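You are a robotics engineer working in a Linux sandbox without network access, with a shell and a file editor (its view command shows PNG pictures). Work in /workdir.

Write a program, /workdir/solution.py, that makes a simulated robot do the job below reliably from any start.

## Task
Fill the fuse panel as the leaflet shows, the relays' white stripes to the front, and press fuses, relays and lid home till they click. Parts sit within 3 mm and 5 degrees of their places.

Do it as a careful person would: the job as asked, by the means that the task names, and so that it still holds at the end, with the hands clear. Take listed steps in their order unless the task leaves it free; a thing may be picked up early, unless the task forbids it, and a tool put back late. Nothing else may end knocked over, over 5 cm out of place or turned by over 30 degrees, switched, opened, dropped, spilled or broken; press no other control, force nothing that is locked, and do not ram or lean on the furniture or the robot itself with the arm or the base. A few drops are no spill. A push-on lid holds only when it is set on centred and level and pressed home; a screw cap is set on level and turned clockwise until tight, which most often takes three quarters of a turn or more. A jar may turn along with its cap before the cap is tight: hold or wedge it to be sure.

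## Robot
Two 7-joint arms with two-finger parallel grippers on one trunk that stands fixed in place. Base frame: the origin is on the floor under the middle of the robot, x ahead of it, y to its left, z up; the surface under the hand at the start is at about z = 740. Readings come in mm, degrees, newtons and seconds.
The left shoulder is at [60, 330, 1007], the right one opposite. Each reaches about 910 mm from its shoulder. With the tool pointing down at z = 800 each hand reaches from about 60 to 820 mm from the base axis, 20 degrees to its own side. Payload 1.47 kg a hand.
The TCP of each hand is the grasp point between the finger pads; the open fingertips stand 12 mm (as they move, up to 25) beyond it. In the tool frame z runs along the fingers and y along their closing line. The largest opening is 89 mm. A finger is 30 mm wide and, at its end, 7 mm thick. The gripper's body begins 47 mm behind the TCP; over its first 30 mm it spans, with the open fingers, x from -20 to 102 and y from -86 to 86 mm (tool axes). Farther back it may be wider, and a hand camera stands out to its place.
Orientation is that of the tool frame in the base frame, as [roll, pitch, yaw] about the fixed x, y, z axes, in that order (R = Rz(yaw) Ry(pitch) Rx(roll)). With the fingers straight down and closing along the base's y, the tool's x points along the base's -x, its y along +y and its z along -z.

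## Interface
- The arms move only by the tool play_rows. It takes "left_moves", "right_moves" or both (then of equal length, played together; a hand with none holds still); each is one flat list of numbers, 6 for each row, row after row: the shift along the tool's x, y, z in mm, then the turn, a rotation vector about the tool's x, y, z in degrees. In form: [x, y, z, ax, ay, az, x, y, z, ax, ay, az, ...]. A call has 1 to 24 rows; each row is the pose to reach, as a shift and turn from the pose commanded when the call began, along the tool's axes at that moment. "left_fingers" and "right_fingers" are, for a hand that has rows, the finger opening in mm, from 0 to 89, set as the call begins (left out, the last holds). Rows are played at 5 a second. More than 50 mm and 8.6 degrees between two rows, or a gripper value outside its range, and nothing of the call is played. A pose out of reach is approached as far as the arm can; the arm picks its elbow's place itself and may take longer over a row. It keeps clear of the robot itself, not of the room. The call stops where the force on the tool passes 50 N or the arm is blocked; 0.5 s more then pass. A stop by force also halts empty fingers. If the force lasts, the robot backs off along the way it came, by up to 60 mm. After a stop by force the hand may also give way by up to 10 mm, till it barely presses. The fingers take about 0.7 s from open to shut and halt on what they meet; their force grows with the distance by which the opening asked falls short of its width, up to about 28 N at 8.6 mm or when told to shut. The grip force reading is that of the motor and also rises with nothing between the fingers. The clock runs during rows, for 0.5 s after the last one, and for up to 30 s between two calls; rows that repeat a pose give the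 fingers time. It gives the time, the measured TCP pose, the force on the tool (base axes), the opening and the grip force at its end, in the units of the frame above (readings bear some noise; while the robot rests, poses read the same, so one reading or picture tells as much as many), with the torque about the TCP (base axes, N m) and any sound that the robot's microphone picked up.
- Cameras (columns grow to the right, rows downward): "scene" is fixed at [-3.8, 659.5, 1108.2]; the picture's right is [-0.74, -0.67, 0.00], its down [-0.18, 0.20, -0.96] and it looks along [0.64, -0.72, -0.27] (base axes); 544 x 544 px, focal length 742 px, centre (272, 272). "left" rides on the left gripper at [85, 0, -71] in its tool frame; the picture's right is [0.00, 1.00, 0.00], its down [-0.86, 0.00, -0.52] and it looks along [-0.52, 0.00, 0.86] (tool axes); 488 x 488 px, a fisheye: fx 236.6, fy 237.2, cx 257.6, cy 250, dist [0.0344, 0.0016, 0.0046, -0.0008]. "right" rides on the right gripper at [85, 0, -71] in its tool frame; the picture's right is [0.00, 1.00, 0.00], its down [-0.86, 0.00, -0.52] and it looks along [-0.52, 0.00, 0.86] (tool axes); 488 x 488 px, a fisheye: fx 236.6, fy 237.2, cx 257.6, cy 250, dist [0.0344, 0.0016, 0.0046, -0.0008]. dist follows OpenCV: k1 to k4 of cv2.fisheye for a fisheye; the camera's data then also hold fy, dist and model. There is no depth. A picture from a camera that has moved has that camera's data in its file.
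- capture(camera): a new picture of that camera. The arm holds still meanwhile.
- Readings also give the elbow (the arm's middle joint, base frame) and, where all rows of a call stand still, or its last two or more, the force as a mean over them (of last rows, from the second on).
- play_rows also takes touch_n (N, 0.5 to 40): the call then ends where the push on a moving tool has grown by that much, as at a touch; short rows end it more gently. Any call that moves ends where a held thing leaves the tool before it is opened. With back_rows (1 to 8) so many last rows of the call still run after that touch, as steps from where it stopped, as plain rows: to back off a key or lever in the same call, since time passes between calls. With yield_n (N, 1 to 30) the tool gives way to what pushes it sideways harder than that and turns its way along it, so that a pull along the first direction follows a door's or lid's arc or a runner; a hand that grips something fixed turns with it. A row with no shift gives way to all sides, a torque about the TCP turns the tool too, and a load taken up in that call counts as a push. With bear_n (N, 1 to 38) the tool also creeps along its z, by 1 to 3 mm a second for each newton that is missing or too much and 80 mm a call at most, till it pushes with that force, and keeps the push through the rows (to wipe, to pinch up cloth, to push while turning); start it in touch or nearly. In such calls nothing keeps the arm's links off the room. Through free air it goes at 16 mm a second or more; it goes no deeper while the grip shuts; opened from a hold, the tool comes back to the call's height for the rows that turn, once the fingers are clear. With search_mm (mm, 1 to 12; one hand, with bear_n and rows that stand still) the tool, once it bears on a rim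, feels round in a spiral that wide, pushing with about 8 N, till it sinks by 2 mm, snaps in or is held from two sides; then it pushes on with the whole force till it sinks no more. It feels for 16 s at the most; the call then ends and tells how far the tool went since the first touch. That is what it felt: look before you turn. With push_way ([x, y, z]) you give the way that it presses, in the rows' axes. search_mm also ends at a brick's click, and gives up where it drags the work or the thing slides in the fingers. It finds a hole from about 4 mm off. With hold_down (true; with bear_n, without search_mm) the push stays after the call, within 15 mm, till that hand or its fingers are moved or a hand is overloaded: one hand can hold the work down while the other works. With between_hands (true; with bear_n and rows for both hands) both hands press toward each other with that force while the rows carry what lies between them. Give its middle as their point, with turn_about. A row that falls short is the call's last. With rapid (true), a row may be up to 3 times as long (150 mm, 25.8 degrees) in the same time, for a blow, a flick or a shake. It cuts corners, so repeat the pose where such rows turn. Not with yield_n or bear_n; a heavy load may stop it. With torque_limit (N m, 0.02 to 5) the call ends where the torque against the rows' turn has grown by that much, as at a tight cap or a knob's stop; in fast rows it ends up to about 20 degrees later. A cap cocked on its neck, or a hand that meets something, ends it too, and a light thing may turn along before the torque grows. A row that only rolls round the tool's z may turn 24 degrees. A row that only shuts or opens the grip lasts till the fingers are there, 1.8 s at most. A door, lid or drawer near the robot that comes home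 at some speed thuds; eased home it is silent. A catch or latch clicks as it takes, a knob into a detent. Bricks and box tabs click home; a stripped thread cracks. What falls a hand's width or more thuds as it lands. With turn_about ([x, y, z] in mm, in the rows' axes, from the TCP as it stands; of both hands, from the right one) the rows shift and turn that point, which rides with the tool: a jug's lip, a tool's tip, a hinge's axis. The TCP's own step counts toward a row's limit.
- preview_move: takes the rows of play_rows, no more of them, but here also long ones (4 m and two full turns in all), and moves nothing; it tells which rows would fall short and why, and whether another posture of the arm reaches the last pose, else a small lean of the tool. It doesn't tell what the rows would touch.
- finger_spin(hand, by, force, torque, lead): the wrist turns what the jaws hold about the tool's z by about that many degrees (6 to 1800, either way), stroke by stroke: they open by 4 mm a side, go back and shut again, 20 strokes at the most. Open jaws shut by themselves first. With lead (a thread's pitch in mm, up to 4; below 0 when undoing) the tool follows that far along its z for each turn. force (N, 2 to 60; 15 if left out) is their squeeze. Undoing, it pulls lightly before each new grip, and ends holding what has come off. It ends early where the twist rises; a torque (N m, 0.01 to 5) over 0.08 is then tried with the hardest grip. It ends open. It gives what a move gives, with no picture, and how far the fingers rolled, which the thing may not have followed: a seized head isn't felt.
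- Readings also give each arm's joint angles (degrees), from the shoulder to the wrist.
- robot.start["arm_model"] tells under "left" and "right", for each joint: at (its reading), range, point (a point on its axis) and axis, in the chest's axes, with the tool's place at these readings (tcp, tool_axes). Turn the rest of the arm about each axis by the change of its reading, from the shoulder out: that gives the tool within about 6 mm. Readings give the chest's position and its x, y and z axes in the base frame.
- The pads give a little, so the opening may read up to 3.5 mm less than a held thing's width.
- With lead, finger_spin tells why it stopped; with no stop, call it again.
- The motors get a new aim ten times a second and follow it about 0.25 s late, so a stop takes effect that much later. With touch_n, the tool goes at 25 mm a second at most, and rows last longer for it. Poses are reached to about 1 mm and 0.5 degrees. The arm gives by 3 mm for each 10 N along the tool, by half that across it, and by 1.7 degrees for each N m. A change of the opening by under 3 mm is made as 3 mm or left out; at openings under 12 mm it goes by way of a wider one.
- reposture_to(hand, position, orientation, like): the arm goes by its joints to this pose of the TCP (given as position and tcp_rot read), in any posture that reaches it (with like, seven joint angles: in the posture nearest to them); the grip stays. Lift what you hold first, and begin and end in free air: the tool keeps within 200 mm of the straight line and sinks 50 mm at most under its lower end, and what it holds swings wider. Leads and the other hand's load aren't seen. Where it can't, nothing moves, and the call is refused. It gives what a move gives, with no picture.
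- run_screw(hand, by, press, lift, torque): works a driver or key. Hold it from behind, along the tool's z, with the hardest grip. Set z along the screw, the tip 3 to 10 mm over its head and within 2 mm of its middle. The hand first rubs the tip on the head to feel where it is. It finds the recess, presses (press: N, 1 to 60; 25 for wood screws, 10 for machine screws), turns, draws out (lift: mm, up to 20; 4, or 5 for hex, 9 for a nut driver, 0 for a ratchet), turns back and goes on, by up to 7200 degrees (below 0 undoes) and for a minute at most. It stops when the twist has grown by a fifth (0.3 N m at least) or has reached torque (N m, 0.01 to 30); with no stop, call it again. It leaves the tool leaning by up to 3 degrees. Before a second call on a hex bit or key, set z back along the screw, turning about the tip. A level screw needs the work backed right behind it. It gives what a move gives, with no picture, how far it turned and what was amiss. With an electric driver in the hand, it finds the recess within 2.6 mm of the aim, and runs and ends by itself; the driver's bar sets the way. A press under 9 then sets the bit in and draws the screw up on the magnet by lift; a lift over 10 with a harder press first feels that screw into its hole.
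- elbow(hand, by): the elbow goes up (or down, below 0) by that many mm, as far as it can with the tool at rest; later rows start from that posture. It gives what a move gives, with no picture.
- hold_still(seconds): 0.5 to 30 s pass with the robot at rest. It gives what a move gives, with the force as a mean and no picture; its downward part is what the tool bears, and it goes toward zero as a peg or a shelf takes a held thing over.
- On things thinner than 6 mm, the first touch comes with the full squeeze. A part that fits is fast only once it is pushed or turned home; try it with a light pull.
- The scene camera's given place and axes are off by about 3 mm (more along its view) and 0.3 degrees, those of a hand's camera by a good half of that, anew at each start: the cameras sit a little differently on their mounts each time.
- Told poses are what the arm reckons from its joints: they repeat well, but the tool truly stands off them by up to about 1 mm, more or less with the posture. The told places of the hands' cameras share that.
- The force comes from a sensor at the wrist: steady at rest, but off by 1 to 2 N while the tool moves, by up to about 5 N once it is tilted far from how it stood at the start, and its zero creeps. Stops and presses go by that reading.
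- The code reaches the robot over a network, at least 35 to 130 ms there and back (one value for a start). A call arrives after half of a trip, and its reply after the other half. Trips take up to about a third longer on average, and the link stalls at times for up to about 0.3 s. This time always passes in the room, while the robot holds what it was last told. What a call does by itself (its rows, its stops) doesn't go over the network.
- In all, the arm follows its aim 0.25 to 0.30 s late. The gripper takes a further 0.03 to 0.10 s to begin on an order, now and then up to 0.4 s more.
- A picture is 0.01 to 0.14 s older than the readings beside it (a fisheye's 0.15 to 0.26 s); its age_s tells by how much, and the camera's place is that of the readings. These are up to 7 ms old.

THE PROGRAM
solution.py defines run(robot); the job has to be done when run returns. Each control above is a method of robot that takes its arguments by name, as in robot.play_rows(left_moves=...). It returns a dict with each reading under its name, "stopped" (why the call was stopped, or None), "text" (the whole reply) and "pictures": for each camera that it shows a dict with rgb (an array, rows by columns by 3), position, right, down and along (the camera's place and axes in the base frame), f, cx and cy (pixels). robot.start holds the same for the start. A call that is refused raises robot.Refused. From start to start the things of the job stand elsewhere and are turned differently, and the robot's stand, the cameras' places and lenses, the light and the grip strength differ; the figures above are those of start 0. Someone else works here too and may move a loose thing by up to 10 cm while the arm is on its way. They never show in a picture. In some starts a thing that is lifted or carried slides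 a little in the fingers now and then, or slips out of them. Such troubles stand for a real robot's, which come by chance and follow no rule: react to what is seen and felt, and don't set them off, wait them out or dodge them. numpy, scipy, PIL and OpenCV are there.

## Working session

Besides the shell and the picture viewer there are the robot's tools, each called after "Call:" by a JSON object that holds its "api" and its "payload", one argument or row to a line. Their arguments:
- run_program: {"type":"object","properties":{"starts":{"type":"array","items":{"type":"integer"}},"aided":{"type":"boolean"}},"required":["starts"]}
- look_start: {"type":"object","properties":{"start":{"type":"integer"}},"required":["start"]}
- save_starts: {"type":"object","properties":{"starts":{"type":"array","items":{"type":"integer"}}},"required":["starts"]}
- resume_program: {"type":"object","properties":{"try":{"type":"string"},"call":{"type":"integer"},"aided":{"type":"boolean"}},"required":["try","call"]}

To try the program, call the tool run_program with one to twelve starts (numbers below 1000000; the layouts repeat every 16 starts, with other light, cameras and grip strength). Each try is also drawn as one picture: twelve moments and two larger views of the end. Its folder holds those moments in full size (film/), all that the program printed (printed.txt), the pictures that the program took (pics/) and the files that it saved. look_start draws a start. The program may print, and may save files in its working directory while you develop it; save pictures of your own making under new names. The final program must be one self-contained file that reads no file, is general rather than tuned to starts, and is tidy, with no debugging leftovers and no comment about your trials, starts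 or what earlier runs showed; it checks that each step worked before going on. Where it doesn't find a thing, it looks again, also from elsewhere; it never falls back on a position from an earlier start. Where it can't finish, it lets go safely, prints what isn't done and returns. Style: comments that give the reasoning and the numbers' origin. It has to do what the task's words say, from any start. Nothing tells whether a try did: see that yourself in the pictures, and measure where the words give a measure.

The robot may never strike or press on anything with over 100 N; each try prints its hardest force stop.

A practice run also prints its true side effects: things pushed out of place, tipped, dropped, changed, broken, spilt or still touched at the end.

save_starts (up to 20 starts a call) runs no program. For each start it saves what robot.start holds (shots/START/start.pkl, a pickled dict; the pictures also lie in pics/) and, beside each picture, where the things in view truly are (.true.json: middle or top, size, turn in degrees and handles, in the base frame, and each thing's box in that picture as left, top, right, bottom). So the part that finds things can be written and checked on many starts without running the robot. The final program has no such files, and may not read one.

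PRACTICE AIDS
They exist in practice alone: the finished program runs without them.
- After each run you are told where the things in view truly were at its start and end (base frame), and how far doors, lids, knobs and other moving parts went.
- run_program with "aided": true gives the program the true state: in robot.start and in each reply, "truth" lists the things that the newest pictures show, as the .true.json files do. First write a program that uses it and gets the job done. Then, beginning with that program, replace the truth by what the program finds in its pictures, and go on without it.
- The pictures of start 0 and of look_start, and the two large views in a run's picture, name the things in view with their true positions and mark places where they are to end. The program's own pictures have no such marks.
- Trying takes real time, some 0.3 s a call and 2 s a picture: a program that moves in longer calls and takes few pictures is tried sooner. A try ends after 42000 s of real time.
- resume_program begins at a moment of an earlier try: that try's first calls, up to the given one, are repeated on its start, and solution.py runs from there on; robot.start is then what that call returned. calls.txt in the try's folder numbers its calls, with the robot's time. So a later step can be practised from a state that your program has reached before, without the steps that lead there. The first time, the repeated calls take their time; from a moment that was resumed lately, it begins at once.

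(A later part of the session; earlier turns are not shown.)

View /tmp/o.png

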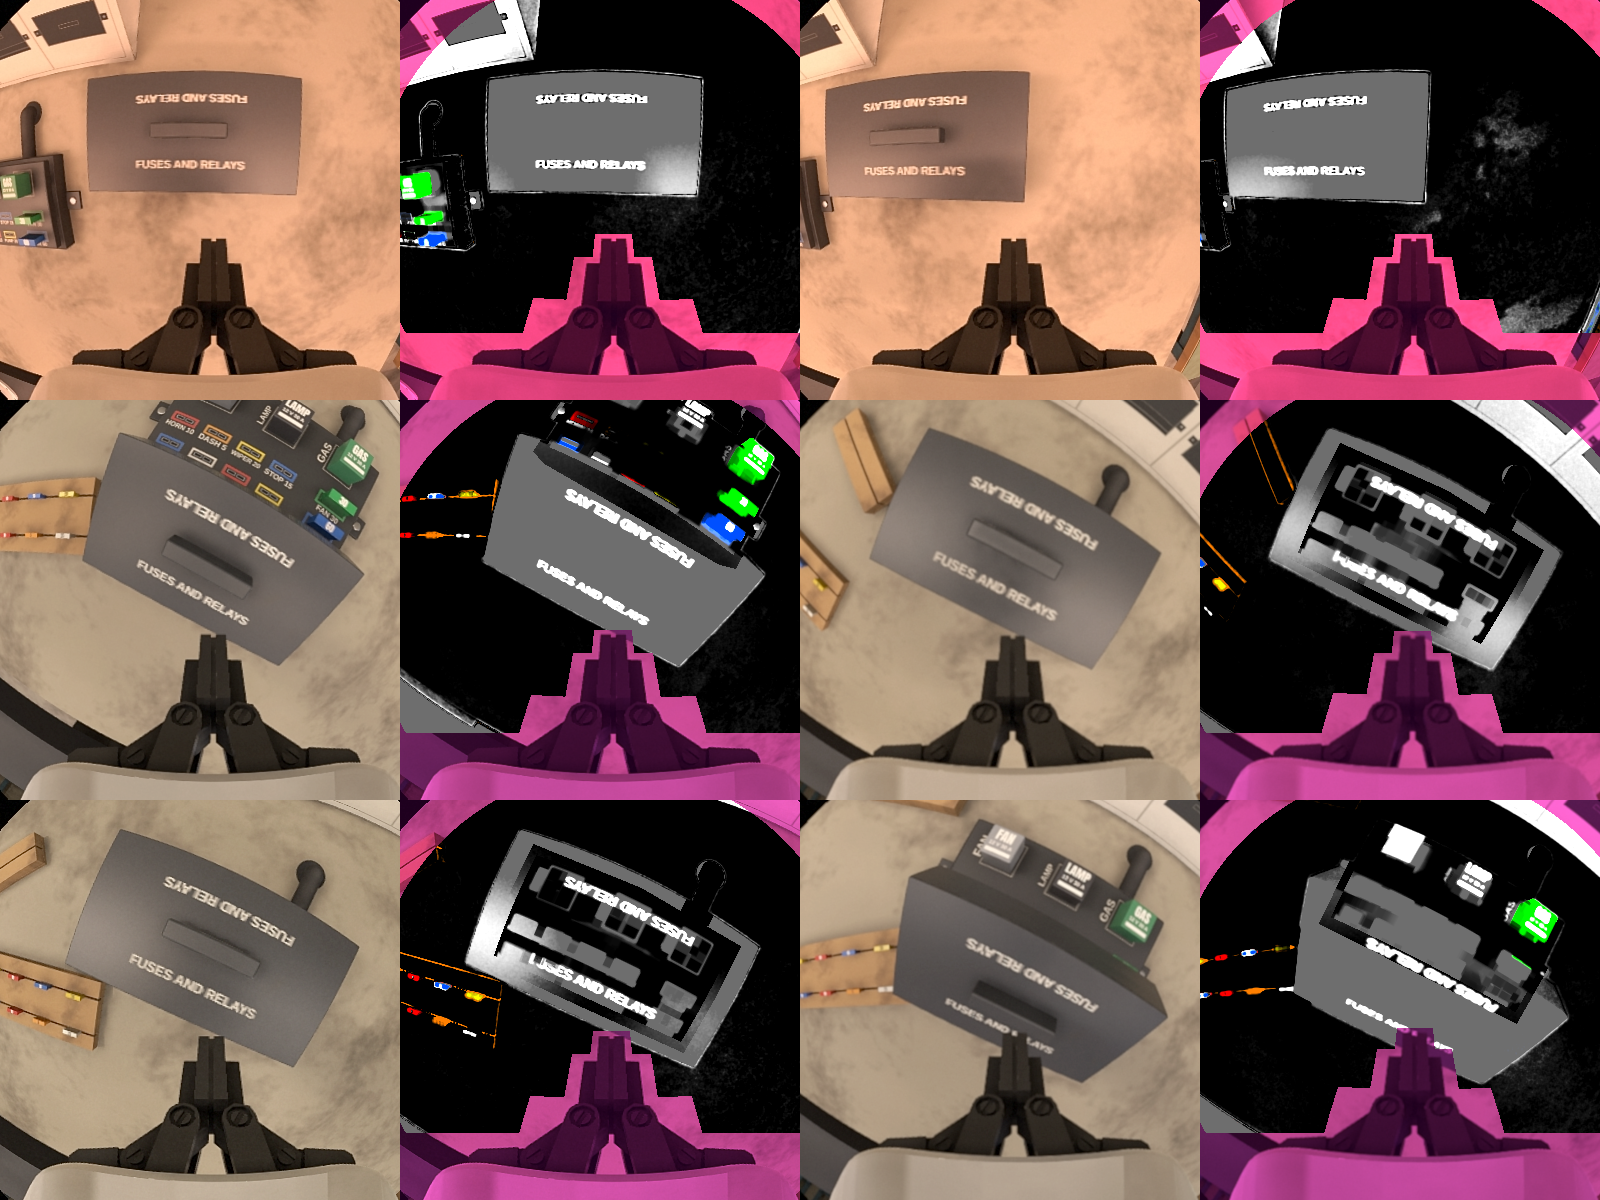

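```bash
cd /workdir && wc -l src/*.py && cat src/10_geometry.py src/20_picture.py
```

```text
   86 src/10_geometry.py
  103 src/20_picture.py
  117 src/30_panel.py
   59 src/40_colour.py
  162 src/42_shape.py
  256 src/44_find.py
   69 src/48_grips.py
  239 src/50_hand.py
  571 src/60_job.py
 1662 total
from collections import namedtuple
from contextlib import suppress
from itertools import product

import cv2
import numpy as np
from scipy.optimize import least_squares
from scipy.spatial.transform import Rotation

UP = np.array([0.0, 0.0, 1.0])
TABLE_Z = 740.0
CLEAR_Z = 810.0      # the lid's handle and a seated relay, the tallest things, end at 804


class Trouble(Exception):
    """A step did not work out; the message tells what was seen or felt."""


class NotFound(Trouble):
    """A trouble that another attempt would not mend."""


# ------------------------------------------------------------------ geometry

def turn(vector):
    """Rotation matrix of a rotation vector in degrees."""
    return Rotation.from_rotvec(np.asarray(vector, float), degrees=True).as_matrix()


def turn_vector(matrix):
    return Rotation.from_matrix(matrix).as_rotvec(degrees=True)


def spin(degrees):
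    return turn(UP * degrees)


def heading(vector):
    return np.degrees(np.arctan2(vector[1], vector[0]))


def level(degrees):
    """Level unit vector with this heading."""
    return spin(degrees)[:, 0]


def wrap(degrees, period=360.0):
    return (degrees + period / 2) % period - period / 2


def unit(vector):
    return vector / np.maximum(np.linalg.norm(vector, axis=-1, keepdims=True), 1e-9)


class Pose:
    """A frame: place p and axes R (as columns). A * B is B, given in A, in A's parent."""

    def __init__(self, p, R=np.eye(3)):
        self.p, self.R = np.array(p, float), np.array(R, float)

    def __mul__(self, other):
        return Pose(self.at(other.p), self.R @ other.R)

    def at(self, points):
        return np.asarray(points, float) @ self.R.T + self.p

    def inverse(self):
        return Pose(-self.R.T @ self.p, self.R.T)

    def moved(self, shift, rotation=(0, 0, 0)):
        """Shifted, and turned about its own origin, both along the parent's axes."""
        return Pose(self.p + shift, turn(rotation) @ self.R)

    @property
    def yaw(self):
        return heading(self.R[:, 0])


def tool_axes(towards, lean):
    """Fingers down, leaning to point towards a heading; the camera is on that side."""
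    return spin(towards) @ turn([0, -lean, 0]) @ np.diag([1.0, -1.0, -1.0])



def lean_of(axes):
    return np.degrees(np.arctan2(axes[2, 0], -axes[2, 2]))

# ------------------------------------------------------------------ pictures

CAMERA = np.array([85.0, 0.0, -71.0])      # in the tool frame


def finger_length(opening):
    """How far the fingertips stand beyond the TCP: they swing on links 55 mm long."""
    return np.sqrt(55 ** 2 - (opening / 2 - 8.9) ** 2) - 30


class Picture:
    """A hand camera's picture. Its pose has the axes right, down and along."""

    def __init__(self, data, tool, opening, mount):
        self.rgb = data["rgb"].astype(np.float32)
        self.focal = np.array([data["f"], data["fy"]])
        self.centre = np.array([data["cx"], data["cy"]])
        self.dist = data["dist"]
        self.tool = tool
        axes = np.column_stack([data["right"], data["down"], data["along"]])
        # The camera's told place is a mm off the tool's; only a rigid pair can be calibrated.
        self.told = Pose(tool.at(CAMERA), Rotation.from_matrix(axes).as_matrix())
        self.remount(mount)
        self.colours = self.bare = None          # see relate_to_table
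        self.loose = 1.0                         # see discount_panel

        # Clear is 1 inside the lens's circle, but 0 on the fingers and below their knuckles.
        self.clear = np.zeros(self.rgb.shape[:2], np.float32)
        cv2.circle(self.clear, tuple(map(int, self.centre)), int(1.02 * self.focal[0]), 1, -1)
        self.clear[int(self.centre[1] + .52 * self.focal[1]):] = 0
        for side in (-1, 1):
            for thick, short in ((9, -1), (17, 16), (30, 40)):
                self.hide(tool.at([(x, side * (opening / 2 + y), z)
                                   for x in (-16, 16) for y in (-.6, thick)
                                   for z in (finger_length(opening) - short, -40)]))

    def silhouette(self, corners):
        """The pixels that a convex thing covers. The lens bends its edges, so add their middles."""
        pixels = self.project((corners[:, None] + corners) / 2).reshape(-1, 2)
        mask = np.zeros(self.clear.shape, np.uint8)
        return cv2.fillConvexPoly(mask, cv2.convexHull(pixels.round().astype(np.int32)), 1) > 0

    def hide(self, corners):
        """Mark what lies behind a convex thing as telling nothing."""
        self.clear[self.silhouette(corners)] = 0

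    def remount(self, mount):
        """Correct the told pose by the mount's error (shift and turn in tool axes)."""
        self.pose = self.told.moved(self.tool.R @ mount[:3], self.tool.R @ mount[3:])

    def _stretch(self, angle):
        k, square = self.dist, angle * angle
        return 1 + square * (k[0] + square * (k[1] + square * (k[2] + square * k[3])))

    def project(self, points):
        local = (np.asarray(points, float) - self.pose.p) @ self.pose.R
        radius = np.maximum(np.hypot(local[..., 0], local[..., 1]), 1e-9)
        angle = np.minimum(np.arctan2(radius, local[..., 2]), 1.5)
        scale = angle * self._stretch(angle) / radius
        return self.centre + self.focal * local[..., :2] * scale[..., None]

    def rays(self, pixels):
        flat = (np.asarray(pixels, float) - self.centre) / self.focal
        angle = bent = np.maximum(np.linalg.norm(flat, axis=-1, keepdims=True), 1e-9)
        for _ in range(6):
            angle = bent / self._stretch(angle)
        local = np.concatenate([flat * np.sin(angle) / bent, np.cos(angle)], -1)
        return local @ self.pose.R.T

    def at_height(self, pixels, z):
        rays = self.rays(pixels)
        return self.pose.p + rays * (z - self.pose.p[2]) / np.minimum(rays[..., 2:], -1e-3)

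    def sample(self, pixels, image=None):
        """Values of the picture (or of an image like it) at fractional pixels."""
        image, how = (self.rgb, cv2.INTER_CUBIC) if image is None else (image, cv2.INTER_LINEAR)
        flat = pixels.reshape(-1, 2).astype(np.float32)
        count = len(flat)
        table = np.vstack([flat, np.zeros((256 - count % 256, 2), np.float32)]).reshape(-1, 256, 2)
        values = cv2.remap(image, table, None, how)
        values = values.reshape((-1,) + image.shape[2:])[:count]
        return values.reshape(pixels.shape[:-1] + image.shape[2:])

    def finger_column(self):
        """The column in which the middle of the shut fingers' ends shows: a dark bar, 12 mm wide."""
        pixels = self.project(self.tool.at([[(15, y, finger_length(0) - short) for short in range(1, 7)]
                                            for y in np.linspace(-9, 9, 91)]))
        slope = np.gradient(self.sample(pixels)[..., 1].mean(1))
        return pixels[[slope[:35].argmin(), 56 + slope[56:].argmax()], :, 0].mean()

    def plan(self, frame, width, depth, pitch, image=None):
        """The xy plane of a frame as seen from above: x to the right, y up."""
        return self.sample(self.project(frame.at(grid(width, depth, pitch))), image)


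def grid(width, depth, pitch):
    """Points of a centred plan, row by row from its back to its front."""
    columns, rows = int(width / pitch), int(depth / pitch)
    x, y = np.meshgrid((np.arange(columns) - (columns - 1) / 2) * pitch,
                       ((rows - 1) / 2 - np.arange(rows)) * pitch)
    return np.dstack([x, y, np.zeros_like(x)])
```

```bash
cd /workdir && cat src/30_panel.py src/40_colour.py
```

```text
# ------------------------------------------------------------------ the panel
# Panel and parts have x to the right, y to the back and z up. The panel's origin is
# the middle of its top. All sizes were measured in rectified close-up pictures.

PANEL_Z = 776.0
LEAFLET_BEHIND = 140.0     # from this far behind the panel's middle, the leaflet leans back
LEAFLET_HALF = 340.0       # and it ends within this to either side

# The leaflet's steps 2 to 5, in its order: kind, colour, and the socket's x and y.
LEAFLET = (
    [("relay", colour, x, 30.3) for colour, x in (("grey", -66), ("black", 0), ("green", 66))]
    + [("maxi", "green", 75, -11.5), ("maxi", "blue", 75, -38.5)]
    + [("blade", colour, x, y)
       for y, colours in ((-11.5, ("red", "orange", "yellow", "blue")),
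                          (-38.5, ("blue", "white", "red", "yellow")))
       for x, colour in zip((-83, -49, -15, 19), colours)])

# The frame printed round a socket: half width, half depth, and the line's thickness.
# It is white round a relay and has the fuse's colour round a fuse.
FRAMES = {"blade": (11.45, 3.9, 2.2), "maxi": (16.65, 5.9, 2.4), "relay": (16.3, 16.2, 1.3)}
INKS = {"red": (200, 50, 45), "orange": (230, 140, 50), "yellow": (235, 205, 50),
        "blue": (55, 100, 190), "green": (50, 160, 70), "white": (235, 235, 235)}
# Mixes of R, G and B in which a frame stands out but the white text beside it doesn't.
INK_MIXES = {"red": (1, -.7, -.3), "orange": (.8, 0, -1), "yellow": (.3, .5, -1),
             "blue": (-.8, 0, 1), "green": (-.8, 1, -.2), "white": (.3, .4, .3)}


def search_panel(picture):
    """Match a drawing of the panel's top against the table; gives a score and a pose."""
    def features(rgb):
        red, green, blue = np.moveaxis(rgb, -1, 0)
        mixed = np.dstack([red - green, .35 * (red + green) - .7 * blue, .1 * (red + green + blue)])
        return cv2.GaussianBlur(mixed, (0, 0), 1)

    x, y, _ = np.moveaxis(grid(208, 108, .5), -1, 0)
    drawing = np.full(x.shape + (3,), 50, np.float32)
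    for kind, colour, sx, sy in LEAFLET:
        width, depth, line = FRAMES[kind]
        on_frame = abs(np.maximum(abs(x - sx) - width, abs(y - sy) - depth)) < line / 2
        drawing[on_frame] = INKS["white" if kind == "relay" else colour]
        if kind != "relay":                      # the caption, as a grey bar
            drawing[(abs(x - sx) < 13) & (abs(y - sy + depth + 5) < 2.2)] = 140
    drawing = features(cv2.resize(drawing, None, fx=.25, fy=.25, interpolation=cv2.INTER_AREA))

    found = []
    for yaw in range(-130, -49, 4):              # its front faces the robot, more or less
        area = Pose([650, -60, PANEL_Z], spin(yaw))
        plan = features(picture.plan(area, 900, 560, 2))
        plan[::2, ::2] += 2                      # else a blank area may match by rounding errors
        match = cv2.matchTemplate(plan, drawing, cv2.TM_CCOEFF_NORMED)
        _, score, _, spot = cv2.minMaxLoc(match)
        shift = (np.array(spot) - (np.array(match.shape[::-1]) - 1) / 2) * [2, -2]
        found.append((score, area * Pose([*shift, 0])))
    return max(found, key=lambda entry: entry[0])


def frame_pieces():
    """Short pieces of the printed frames: middles, normals, colour mixes, thicknesses."""
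    pieces = []
    for kind, colour, x, y in LEAFLET:
        width, depth, line = FRAMES[kind]
        mix = INK_MIXES["white" if kind == "relay" else colour]
        for side in range(4):
            normal, along = level(90 * side), level(90 * side + 90)
            out, half = (depth, width) if side % 2 else (width, depth)
            count = max(1, int(half // 4))
            for offset in 6 * (np.arange(count) - (count - 1) / 2):
                pieces.append(([x, y, 0] + out * normal + offset * along, normal, mix, line))
    return [np.array(column) for column in zip(*pieces)]


def fit_panel(picture, pose):
    """The panel's pose as this picture has it, from a guess good to 4 mm; or None.

    The middle of a printed line is not shifted by blur, so the fit is good to about
    a tenth of a pixel. Hidden pieces show no line and drop out.
    """
    middles, normals, mixes, lines = frame_pieces()
    along, index = np.cross(UP, normals), np.arange(len(middles))
    taps = np.linspace(-2.4, 2.4, 25) / (lines[:, None] / 2)
    ridge = (1 - taps ** 2) * np.exp(-taps ** 2 / 2)
    ridge = unit(ridge - ridge.mean(1, keepdims=True))
    for reach in (5, 2, 1.2):
        across = np.arange(-reach - 2.4, reach + 2.41, .2)
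        points = (middles[:, None, None] + across[:, None, None] * normals[:, None, None]
                  + np.linspace(-2, 2, 5)[:, None] * along[:, None, None])
        profiles = np.einsum("ntsc,nc->nt", picture.sample(picture.project(pose.at(points))), mixes)
        windows = np.lib.stride_tricks.sliding_window_view(profiles / 5, 25, 1)
        response = np.einsum("ntk,nk->nt", windows, ridge)
        best, fraction, peaked = peaks(response)
        strength = response[index, best]
        good = peaked & (strength > 25) & (strength > .7 * 5 * windows[index, best].std(1))
        if good.sum() < 25:
            return None
        seen = (middles + (across[12 + best] + .2 * fraction)[:, None] * normals)[good]
        pixels = picture.project(pose.at(seen))
        way = unit(picture.project(pose.at(seen + along[good])) - pixels)[:, ::-1] * [-1, 1]

        def misfit(change):
            tried = pose.moved(change[:3], change[3:])
            off = ((picture.project(tried.at(middles[good])) - pixels) * way).sum(1)
            return np.append(off, 10 * tried.R[:2, 2])      # the panel lies about level

        fit = least_squares(misfit, np.zeros(6), loss="cauchy", f_scale=.15 * reach)
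        pose = pose.moved(fit.x[:3], fit.x[3:])
    return pose if (abs(fit.fun) < .3).sum() >= 22 else None


def peaks(curves):
    """For each row: its highest index, the fraction beyond it, and whether it is a peak."""
    index = np.arange(len(curves))
    best = np.clip(curves.argmax(1), 1, curves.shape[1] - 2)
    before, top, after = (curves[index, best + step] for step in (-1, 0, 1))
    fraction = np.clip((before - after) / np.minimum(2 * (before + after) - 4 * top, -1e-6), -1, 1)
    return best, fraction, (top >= before) & (top >= after)



# ------------------------------------------------------------------ colours
# Colours are taken as log(R/G), log(B/G) and log(G), less those of the table in the same
# picture. That takes out the light, the camera's cast and its exposure.

NEUTRAL = np.array([-.07, .14])            # where white, grey and black plastic lie
# Hue about the neutral point and its tolerance (degrees); least saturation. The table has
# a saturation of 0.16 and the holders' wood 0.36, both at the hue of orange.
HUES = {"red": (0, 30, .25), "blue": (122, 42, .17), "green": (-147, 38, .2),
        "yellow": (-90, 13, .45), "orange": (-63, 13, .57)}


def ramp(value, zero, one):
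    return np.clip((value - zero) / (one - zero), 0, 1)


def log_colours(rgb):
    red, green, blue = np.moveaxis(np.log(np.maximum(rgb, 0) + 6), -1, 0)
    return np.stack([red - green, blue - green, green], -1)


def relate_to_table(picture, known):
    """Give a picture its colours and its bare table; returns the table's own colour.

    That is the median of what lies in the table's place and is like the known colour, if any.
    """
    colours = log_colours(cv2.GaussianBlur(picture.rgb, (0, 0), .6))
    pixels = picture.project(Pose([580, 0, TABLE_Z], spin(-90)).at(grid(1200, 440, 8)))
    seen = picture.sample(pixels, colours)[picture.sample(pixels, picture.clear) > .99]
    if known is not None:
        seen = seen[(abs(seen - known) < [.06, .08, .6]).all(1)]
    table = np.median(seen, 0) if len(seen) > 50 else known
    picture.colours = (colours - table).astype(np.float32)
    bare = (abs(picture.colours - [0, -.01, 0]) < [.07, .08, .6]).all(-1)
    picture.bare = cv2.medianBlur(bare.astype(np.float32), 3) * picture.clear
    return table


def likeness(picture, colour):
    """For each pixel, from 0 to 1, how like a part of this colour it is; NaN on the gripper."""
    tint = picture.colours[..., :2] - NEUTRAL
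    light = picture.colours[..., 2]
    saturation = np.linalg.norm(tint, axis=-1)
    if colour in HUES:
        hue, tolerance, least = HUES[colour]
        off = abs(wrap(np.degrees(np.arctan2(tint[..., 1], tint[..., 0])) - hue))
        like = (ramp(saturation, least - .08, least + .08)
                * ramp(off, 1.25 * tolerance, .75 * tolerance))
    elif colour == "shaded":     # between the fingers, even white is just a darker table
        like = ramp(light, -.1, -.45)
    else:
        # The table's coolness is -0.21, its shadows' less; a grey side's -0.15, a top's 0.
        coolness, plain = tint[..., 1] - tint[..., 0], ramp(saturation, .32, .22)
        if colour == "white":
            like = plain * ramp(coolness, -.18, -.1) * ramp(light, -.4, -.1)
        else:
            like = plain * np.maximum(ramp(coolness, -.2, -.12), ramp(light, -.7, -1))
    return np.where(picture.clear > .5, like * picture.loose, np.nan).astype(np.float32)
```

```bash
cd /workdir && cat src/42_shape.py src/44_find.py
```

```text
# ------------------------------------------------------------------ shapes

class Shape:
    """A part's body as a tapering block, with its origin in the middle of its underside.

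    foot and top are (width, depth); pins is the length of what sticks out below.
    marks are further straight edges, each as its two ends.
    """

    def __init__(self, foot, top, height, pins, marks=()):
        self.width, self.depth = top
        self.height, self.pins = height, pins
        self.middle = UP * height / 2
        corners = np.array([[x * width / 2, y * depth / 2, z]
                            for (width, depth), z in ((foot, 0), (top, height))
                            for x, y in ((-1, -1), (1, -1), (1, 1), (-1, 1))])
        self.corners = corners
        # Points on each face, off its middle and its rim, where no lettering is.
        quads = corners[[[i, (i + 1) % 4, (i + 1) % 4 + 4, i + 4] for i in range(4)] + [[0, 1, 2, 3], [4, 5, 6, 7]]]
        self.patches = .6 * quads + .4 * quads.mean(1, keepdims=True)
        sides = [np.cross(corners[(i + 1) % 4] - corners[i], corners[i + 4] - corners[i])
                 for i in range(4)]
        self.normals = unit(np.array(sides + [-UP, UP]))
        self.offsets = (self.normals * corners[[0, 1, 2, 3, 0, 4]]).sum(1)
        ends, faces = [], []
        for i in range(4):
            after, before = (i + 1) % 4, (i - 1) % 4
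            ends += [corners[[i, after]], corners[[i + 4, after + 4]], corners[[i, i + 4]]]
            faces += [(i, 4), (i, 5), (i, before)]
        self.faces = np.array(faces)             # the two that meet in each of the 12 edges
        self.ends = np.array(ends + list(marks), float)

    def scores(self, places, axes, picture, image, reach):
        """For many poses: the step in likeness across the outline, and the edges' contrast.

        The image holds the likeness and the three log colours. Both scores go up to about 1.
        """
        eye = np.einsum("nij,ni->nj", axes, picture.pose.p - places)
        middles, spans = self.ends[:12].mean(1), self.ends[:12, 1] - self.ends[:12, 0]
        facing = (eye @ self.normals.T - self.offsets) / np.linalg.norm(eye, axis=1, keepdims=True)
        facing = facing[:, self.faces]
        across = np.cross(spans, unit(eye[:, None] - middles))
        sense = np.where((across * self.normals[self.faces].sum(1)).sum(-1, keepdims=True) < 0, -1, 1)
        on_edge = middles[:, None] + np.linspace(-.39, .39, 4)[:, None] * spans[:, None]
        points = on_edge[:, :, None] + (sense * unit(across))[:, :, None, None] * [[-reach], [reach]]
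        points = points.reshape(len(places), -1, 3) @ axes.swapaxes(1, 2) + places[:, None]
        values = picture.sample(picture.project(points), image).reshape(-1, 12, 4, 2, 4)
        step = values[..., 0, :] - values[..., 1, :]
        seen = np.isfinite(step[..., 0]).mean(-1)
        # A true edge steps the same way all along it, by 0.2 to 1; soft shadows give 0.1.
        contrast = seen * np.tanh(2 * np.linalg.norm(step[..., 1:].mean(2), axis=-1))
        length = np.linalg.norm(across, axis=-1)
        outline = length * (facing.prod(-1) < 0)
        inner = length * ramp(facing.min(-1), .1, .35)       # unless it merges with the outline
        total = (outline * (.25 + .75 * seen)).sum(1)        # what the gripper hides counts little
        return ((outline * np.nan_to_num(step[..., 0]).mean(-1)).sum(1) / total,
                ((outline + inner) * contrast).sum(1) / total)

    def shows(self, points, eye):
        """Whether the lines from these points to the eye miss the body."""
        rate = unit(eye - points) @ self.normals.T
        meet = (self.offsets - .15 - points @ self.normals.T) / np.where(rate == 0, 1e-9, rate)
        enters = np.where(rate < 0, meet, 0).max(-1)
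        return enters > np.where(rate >= 0, meet, np.inf).min(-1)


def blade_tips(middle, width, length):
    return [[(side * middle + end * width / 2, 0, -length) for end in (-1, 1)] for side in (-1, 1)]


STRIPE = [(-11.3, -12, 26.2), (11.3, -12, 26.2), (11.3, -8, 26.2), (-11.3, -8, 26.2)]
SHAPES = {
    "relay": Shape((27.4, 27.4), (27.4, 27.4), 26.2, 11.5,
                   [(STRIPE[i - 1], STRIPE[i]) for i in range(4)]),
    "maxi": Shape((28.2, 6.2), (29.2, 8.9), 21.5, 12.6, blade_tips(8, 8.2, 12.6)),
    "blade": Shape((18.1, 3.5), (19.1, 5.1), 12.3, 6.5, blade_tips(4.65, 5.2, 6.5)),
    "lid": Shape((217, 119), (217, 119), 45, 0),
    "panel": Shape((217, 119), (217, 119), PANEL_Z - TABLE_Z - 1.5, 0),      # fingers may rest on it
    "cable": Shape((34, 76), (22, 66), 28, 0)}


WEIGHTS = np.array([1, 2])     # of the two scores: a glaring or shaded face has edges but no colour


def search(shape, pictures, colour, guess, spread, axes=np.eye(3), count=400):
    """The pose near a guess that fits colour and edges best, and its two scores.

    spread is the guess's uncertainty: shifts along these axes (mm) and turns of the body
    about them (degrees). Each round draws poses round the best tenth of the last.
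    """
    spread, middle = np.array(spread, float), guess.at(shape.middle)
    images = []
    for picture in pictures:
        # Fill in lettering and stripe, which are up to a fifth of the body wide.
        size = int(shape.depth / 5 * picture.focal[0] / np.linalg.norm(middle - picture.pose.p))
        like = likeness(picture, colour)
        filled = cv2.morphologyEx(np.nan_to_num(like), cv2.MORPH_CLOSE, np.ones((size | 1, size | 1)))
        images.append(np.dstack([np.maximum(like, filled), picture.colours]))
    random = np.random.default_rng(0)
    best = random.normal(size=(count, 6)) * spread
    drawn = best
    for reach in np.geomspace(np.clip(2 * spread[0] - 2.5, 1.5, min(.4 * shape.depth, 10)), .9, 8):
        turns = turn(drawn[:, 3:] @ axes.T) @ guess.R
        places = middle + drawn[:, :3] @ axes.T - turns @ shape.middle
        scores = np.mean([shape.scores(places, turns, picture, image, reach)
                          for picture, image in zip(pictures, images)], 0)
        order = np.argsort(.03 * ((drawn / (spread + 1e-6)) ** 2).sum(1) - WEIGHTS @ scores)
        best = drawn[order[:count // 12]]
        drawn = best[random.integers(len(best) // 2, size=count // 2)]
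        drawn += random.normal(size=drawn.shape) * np.minimum(.6 * best.std(0) + .03 * spread, spread)
        drawn[:2] = best[0], np.zeros(6)
    return Pose(places[order[0]], turns[order[0]]), scores[:, order[0]]


def refine(shape, pictures, pose, prior, spread, axes=np.eye(3)):
    """Fit the shape's edges to the pictures' own, to a fraction of a pixel.

    The fit is drawn towards a prior pose that is good to spread (as in search).
    """
    spread = np.maximum(spread, 1e-3)
    spans = shape.ends[:, 1] - shape.ends[:, 0]
    # Each edge counts as two halves, so that its direction tells too.
    middles = np.concatenate([shape.ends.mean(1) + end * spans for end in (-.21, .21)])
    spans = np.concatenate([spans, spans]) * .18
    offsets = np.arange(-3.2, 3.21, .2)
    slope = np.linspace(-1, 1, 9)

    def posed(x):
        turned = turn(axes @ (x[3:] * spread[3:])) @ prior.R
        return Pose(prior.at(shape.middle) + axes @ (x[:3] * spread[:3]) - turned @ shape.middle, turned)

    x = np.append((pose.at(shape.middle) - prior.at(shape.middle)) @ axes,
                  turn_vector(pose.R @ prior.R.T) @ axes) / spread
    for _ in range(2):
        seen = []
        for picture in pictures:
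            pixels = picture.project(pose.at(middles[:, None] + np.linspace(-1, 1, 5)[:, None] * spans[:, None]))
            along = pixels[:, -1] - pixels[:, 0]
            normals = unit(along)[:, ::-1] * [-1, 1]
            profiles = picture.sample(pixels[:, None] + offsets[:, None, None] * normals[:, None, None]).mean(2)
            windows = np.lib.stride_tricks.sliding_window_view(profiles, len(slope), 1)
            contrast = np.linalg.norm(windows @ slope, axis=-1)
            best, fraction, peaked = peaks(contrast)
            found = pixels[:, 2] + (offsets[4 + best] + .2 * fraction)[:, None] * normals
            strength = contrast.max(1) / (profiles.mean((1, 2)) + 20)
            good = (peaked & shape.shows(middles, pose.inverse().at(picture.pose.p))
                    & (picture.sample(pixels[:, 2], picture.clear) > .5))
            # A long and strong edge is good to 0.3 pixels.
            weight = good * ramp(strength, .15, .8) * ramp(np.linalg.norm(along, axis=1), 0, 8) / .3
            seen.append((picture, found, normals * weight[:, None]))

        def misfit(x):
            points = posed(x).at(middles)
            edges = np.concatenate([((picture.project(points) - found) * normals).sum(1)
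                                    for picture, found, normals in seen])
            return np.append(x, np.sign(edges) * 1.5 * np.sqrt(np.log1p((edges / 1.5) ** 2)))

        x = least_squares(misfit, x, max_nfev=15).x
        pose = posed(x)
    return pose


# ------------------------------------------------------------------ finding parts

# Heights at which a part may rest: table, long holder, short holder, panel, lid.
FLOORS = (TABLE_Z, 754.0, 760.0, PANEL_Z, 785.0)
HOLDERS = {"blade": 754.0, "maxi": 760.0}
STANDING, LYING, UPTURNED, ON_END = turn([(0, 0, 0), (90, 0, 0), (180, 0, 0), (0, 90, 0)])
LEVEL = np.cos(np.radians(10))             # tilted by more, a part leans on something
WORKPLACE = Pose([575, -110, 0], spin(-90)), 1140, 610     # what the arms can work on
# In a plan: the height at which a part shows best, the radius that it fills, and that of a
# ring which is clear of it.
BLOBS = {"relay": (760, 11, 36), "maxi": (765, 7, 30), "blade": (760, 4, 19), "lid": (785, 50, 150)}


class Part:
    def __init__(self, kind, colour, pose, pictures=()):
        self.kind, self.colour, self.pose = kind, colour, pose
        self.pictures = list(pictures)           # of it and its surroundings
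        self.shape = SHAPES[kind]

    @property
    def middle(self):
        return self.pose.at(self.shape.middle)

    @property
    def upright(self):
        return self.pose.R[2, 2] > LEVEL

    @property
    def upturned(self):
        return self.pose.R[2, 2] < -LEVEL

    @property
    def flat(self):
        return abs(self.pose.R[2, 1]) > LEVEL

    @property
    def askew(self):
        return abs(self.pose.R[2]).max() < LEVEL

    def hull(self, margin):
        """Corners of a box round the body and its pins."""
        shape = self.shape
        return self.pose.at([(x * (shape.width / 2 + margin), y * (shape.depth / 2 + margin), z)
                             for x in (-1, 1) for y in (-1, 1)
                             for z in (-shape.pins - margin, shape.height + margin)])

    def contains(self, points):
        shape = self.shape
        local = self.pose.inverse().at(points) - shape.middle
        return (2 * abs(local) < [shape.width, shape.depth, shape.height]).all(-1)

    def placed(self, middle, axes):
        """The same part with the middle of its body elsewhere, and with other axes."""
        return Part(self.kind, self.colour, Pose(middle - axes @ self.shape.middle, axes), self.pictures)


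def fixtures(panel):
    """The panel's body, and the cable that leaves it at the back and dives into the table."""
    return [Part(kind, "black", panel * Pose([x, y, TABLE_Z - PANEL_Z]))
            for kind, x, y in (("panel", 0, 0), ("cable", 60, 96))]


def panel_top(picture, panel):
    """A plan of the panel's top with 1 mm cells, where it is clear, and the pose that it was taken at."""
    panel = fit_panel(picture, panel) or panel
    return (cv2.GaussianBlur(picture.plan(panel, 204, 104, 1), (0, 0), 1.2),
            picture.plan(panel, 204, 104, 1, picture.clear)[..., None], panel)


def discount_panel(picture, panel, empty):
    """Grey, black and white parts look like the panel, so on it only what has changed counts.

    empty is the plan of its top from before the work. Glare adds a smooth sheen to that.
    """
    plan, clear, seen = panel_top(picture, panel)
    change = (plan - empty) * clear
    sheen = cv2.medianBlur(np.clip(change + 128, 0, 255).astype(np.uint8), 61) - 128.0
    contrast = np.percentile(empty[..., 1], 97) - np.median(empty[..., 1])
    change = cv2.morphologyEx(abs((change - sheen) * clear).max(-1), cv2.MORPH_CLOSE, np.ones((7, 7)))
    covered = np.any([picture.silhouette(fixture.hull(1)) for fixture in fixtures(panel)], 0)
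    rows, columns = np.nonzero(covered)
    cells = seen.inverse().at(picture.at_height(np.column_stack([columns, rows]), seen.p[2]))[:, :2] * [1, -1]
    picture.loose = np.ones(covered.shape)
    picture.loose[covered] = np.where(
        (abs(cells) < [101, 51]).all(1), picture.sample(cells + [101.5, 51.5], ramp(change / contrast, .2, .45)),
        ramp(abs(picture.colours[covered] - [*NEUTRAL, -1.5]) * [4, 4, .7], .6, .85).max(1))     # walls are plain and dark


def sightings(pictures, kind, colour, panel, on_panel, area=WORKPLACE):
    """Patches of this part's colour and size, as (score, place), the likeliest first."""
    height, inner, outer = BLOBS[kind]
    frame, width, depth = area
    pitch = max(1.5, inner / 5)
    points = Pose([*frame.p[:2], height], frame.R).at(grid(width, depth, pitch))
    from_panel = panel.inverse().at(points)
    over_panel = (abs(from_panel[..., :2]) < [118, 68]).all(-1)      # with a margin for its height
    radius = np.linalg.norm(grid(2.4 * outer, 2.4 * outer, pitch), axis=-1)
    disc, ring = radius < inner, abs(radius - outer) < .15 * outer

    def mean_over(kernel, image):
        return cv2.filter2D(image, -1, kernel / kernel.sum())

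    total, weights = 0, 1e-3
    for picture in pictures:
        pixels = picture.project(points)
        like = around = np.nan_to_num(picture.sample(pixels, likeness(picture, colour)))
        if colour == "white":                    # in the midst of grey or black it is lettering
            around = np.nan_to_num(picture.sample(pixels, likeness(picture, "grey")))
        # On the panel only solid patches count: the printed frames are 2.4 mm wide.
        solid = on_panel * cv2.morphologyEx(like, cv2.MORPH_OPEN, np.ones((4, 4)))
        patch = (mean_over(disc, np.where(over_panel, solid, like))
                 - 1.5 * mean_over(ring, np.where(over_panel, solid, around)))
        # The steepest view of a place counts most.
        weight = (unit(picture.pose.p - points)[..., 2] ** 8
                  * mean_over(disc, picture.sample(pixels, picture.clear)) ** 4)
        total, weights = total + weight * patch, weights + weight
    score = cv2.GaussianBlur(total / weights, (0, 0), .6 * inner / pitch)
    score[(from_panel[..., 1] > LEAFLET_BEHIND + 20) & (abs(from_panel[..., 0]) < LEAFLET_HALF)] = 0
    found = []
    while score.max() > .12 and len(found) < 5:
        found.append((score.max(), points.reshape(-1, 3)[score.argmax()]))
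        score[np.linalg.norm(points - found[-1][1], axis=-1) < 1.4 * outer] = 0
    return found


def colour_share(part, pictures, colour):
    """How much of the faces of a part in this pose has a colour, from 0 to 1."""
    points, normals = part.pose.at(part.shape.patches), part.shape.normals @ part.pose.R.T
    total, weights = 0, 1e-3
    for picture in pictures:
        pixels = picture.project(points)
        facing = np.einsum("fpk,fk->fp", unit(picture.pose.p - points), normals)
        weight = ramp(facing * picture.sample(pixels, picture.clear), .1, 1)
        total += np.nansum(weight * picture.sample(pixels, likeness(picture, colour)))
        weights += weight.sum()
    return total / weights


def shows_colour(part, pictures):
    """How surely, from 0 to 1, a part in this pose has its colour."""
    shares = {colour: colour_share(part, pictures, colour) for colour in (*HUES, "white", "grey")}
    hue = max(HUES, key=shares.get)
    if shares[hue] > .4 * shares["grey"]:
        return float(hue == part.colour)
    if part.colour == "white":
        return ramp(shares["white"] / (shares["grey"] + 1e-3), .1, .5)
    if part.colour == "grey":
        # Glare and lettering only ever lighten, so the darkest view of the upper face tells:
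        # grey has -0.05 or more, black under -0.3. But pins on top cast shadows.
        face = part.middle + UP * part.shape.height / 2 + grid(18, 18, 1.5)
        shade = min(np.percentile(picture.sample(picture.project(face), picture.colours)[..., 2],
                                  50 if part.upturned else 15) for picture in pictures)
        return ramp(shade + .2 * part.upturned, -.33, -.1)
    return float(part.colour == "black")         # the grey relay is home before that is asked


def stripe_contrast(relay, pictures):
    """How much lighter a relay is all along its stripe's place than on either side of it."""
    lines = relay.pose.at([[(x, y, relay.shape.height) for x in (-9, -5, -2, 2, 5, 9)]
                           for y in (-10, -12.9, -7.1)])
    contrasts = [0]
    for picture in pictures:
        stripe, *beside = picture.sample(picture.project(lines), picture.colours)[..., 2]
        contrasts.append(stripe.min() - np.mean(beside, 1).max())
    return max(contrasts)


def pins_shown(part, pictures):
    """How much bare metal shows where the pins of a part in this pose would be."""
    shape, total = part.shape, 0
    points = np.array([(x * shape.width, y * shape.depth, -z * shape.pins)
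                       for x in (-.3, -.15, .15, .3) for y in (-.25, 0, .25) for z in (.35, .55, .75)])
    for picture in pictures:
        metal = picture.sample(picture.project(part.pose.at(points)),
                               likeness(picture, "white") + .5 * likeness(picture, "grey"))
        total += np.nansum(metal * shape.shows(points, part.pose.inverse().at(picture.pose.p)))
    return total / len(points) / len(pictures)


def rests(kind, over_socket):
    """The ways in which a part may rest on something level, as its axes and its middle's height."""
    shape = SHAPES[kind]
    if kind == "lid":
        return [(STANDING, TABLE_Z + shape.height / 2)]
    if kind == "relay":                          # its body is as good as a cube
        return [(STANDING, floor + shape.height / 2 + pins)
                for floor in (TABLE_Z, PANEL_Z) for pins in (0, shape.pins)]
    slots = [HOLDERS[kind]] + over_socket * [PANEL_Z + .6 * shape.pins]      # the latter: half in
    return ([(STANDING, floor + shape.height / 2) for floor in slots]
            + [(LYING, floor + shape.depth / 2) for floor in FLOORS]
            + [(UPTURNED, floor + shape.height / 2) for floor in (TABLE_Z, PANEL_Z)])


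def examine(pictures, kind, colour, spot, panel):
    """How surely (0 to 1) the first picture shows such a part at a spot, and that part.

    Each way of resting is tried at its own height; the other pictures tell them apart.
    """
    shape, pixel = SHAPES[kind], pictures[0].project(spot)

    def best_fit(guesses, spread, count):
        return max((search(shape, pictures, colour, Pose(middle - axes @ shape.middle, axes), spread, count=count)
                    for axes, middle in guesses), key=lambda fit: WEIGHTS @ fit[1])

    x, y, _ = panel.inverse().at(pictures[0].at_height(pixel, PANEL_Z + shape.height))
    over_socket = any(np.hypot(x - socket[2], y - socket[3]) < 8 for socket in LEAFLET)
    spread = {"lid": (25, 25, 1, 0, 0, 50), "relay": (5, 5, 3, 0, 0, 30)}.get(kind, (3, 3, 1.5, 0, 0, 55))
    pose, scores = best_fit([(spin(-90) @ axes, pictures[0].at_height(pixel, height))
                             for axes, height in rests(kind, over_socket)], spread, 700)
    if kind != "lid":
        # What has fallen may lean on something or stand on its end. Then a free fit
        # gains 0.4 or more; on a part that rests level, it gains 0.3 at most.
        free = best_fit([(spin(yaw) @ axes, pose.at(shape.middle)) for yaw in (0, 90)
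                         for axes in (STANDING, LYING, ON_END)], (3, 3, 4, 18, 18, 55), 1500)
        if WEIGHTS @ (free[1] - scores) > .35:
            pose, scores = free
    part = Part(kind, colour, refine(shape, pictures, pose, pose, (1, 1, 1, 0, 0, 3)), pictures)
    if kind == "relay" and not part.askew or kind in HOLDERS and not (part.upright or part.upturned):
        part = which_way_round(part, pictures)
    if any(fixture.contains(part.middle) for fixture in fixtures(panel)):
        fit = 0
    elif (abs(panel.inverse().at(part.middle)[:2]) < [112, 62]).all():
        # The panel's print has edges of its own, so go by colour; black shows only here and there.
        share = colour_share(part, pictures, colour)
        fit = ramp(share, .05, .4) if colour == "black" else ramp(share, .3, .6) * ramp(scores[0], .08, .2)
    else:                                        # a true outline scores 0.37 or more
        fit = ramp(WEIGHTS @ scores, .8, 1.2) * ramp(scores[0], .2, .38)
    return min(fit, shows_colour(part, pictures)), part


def which_way_round(part, pictures):
    """An outline leaves open where stripe and pins are: look for them."""
    turns = [spin(angle) @ part.pose.R for angle in (0, 90, 180, 270)]
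    # On its pins, a relay has its middle 24.6 mm above the table; else it is 13.7 mm.
    if part.kind == "relay" and part.middle[2] > TABLE_Z + 19:
        upright = max((part.placed(part.middle, axes) for axes in turns),
                      key=lambda relay: stripe_contrast(relay, pictures))
        if stripe_contrast(upright, pictures) > .12:     # a stripe gives 0.3 to 1, a plain face 0
            return upright
    options = [axes @ LYING for axes in turns] if part.kind == "relay" else [part.pose.R, part.pose.R @ UPTURNED]
    lying = max((part.placed(part.middle, axes) for axes in options),
                key=lambda tried: pins_shown(tried, pictures))
    if part.kind == "relay" and pins_shown(lying, pictures) < .38:    # pins give 0.55 or more
        return part.placed(part.middle, part.pose.R @ UPTURNED)
    return lying


def blocked(points, pictures):
    """How many points may lie in something: low ones through which no picture sees the table."""
    points = points[points[:, 2] < CLEAR_Z]
    free = np.zeros(len(points), bool)
    for picture in pictures:
        free |= picture.sample(picture.project(points), picture.bare) > .5
    return len(points) - free.sum()
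```

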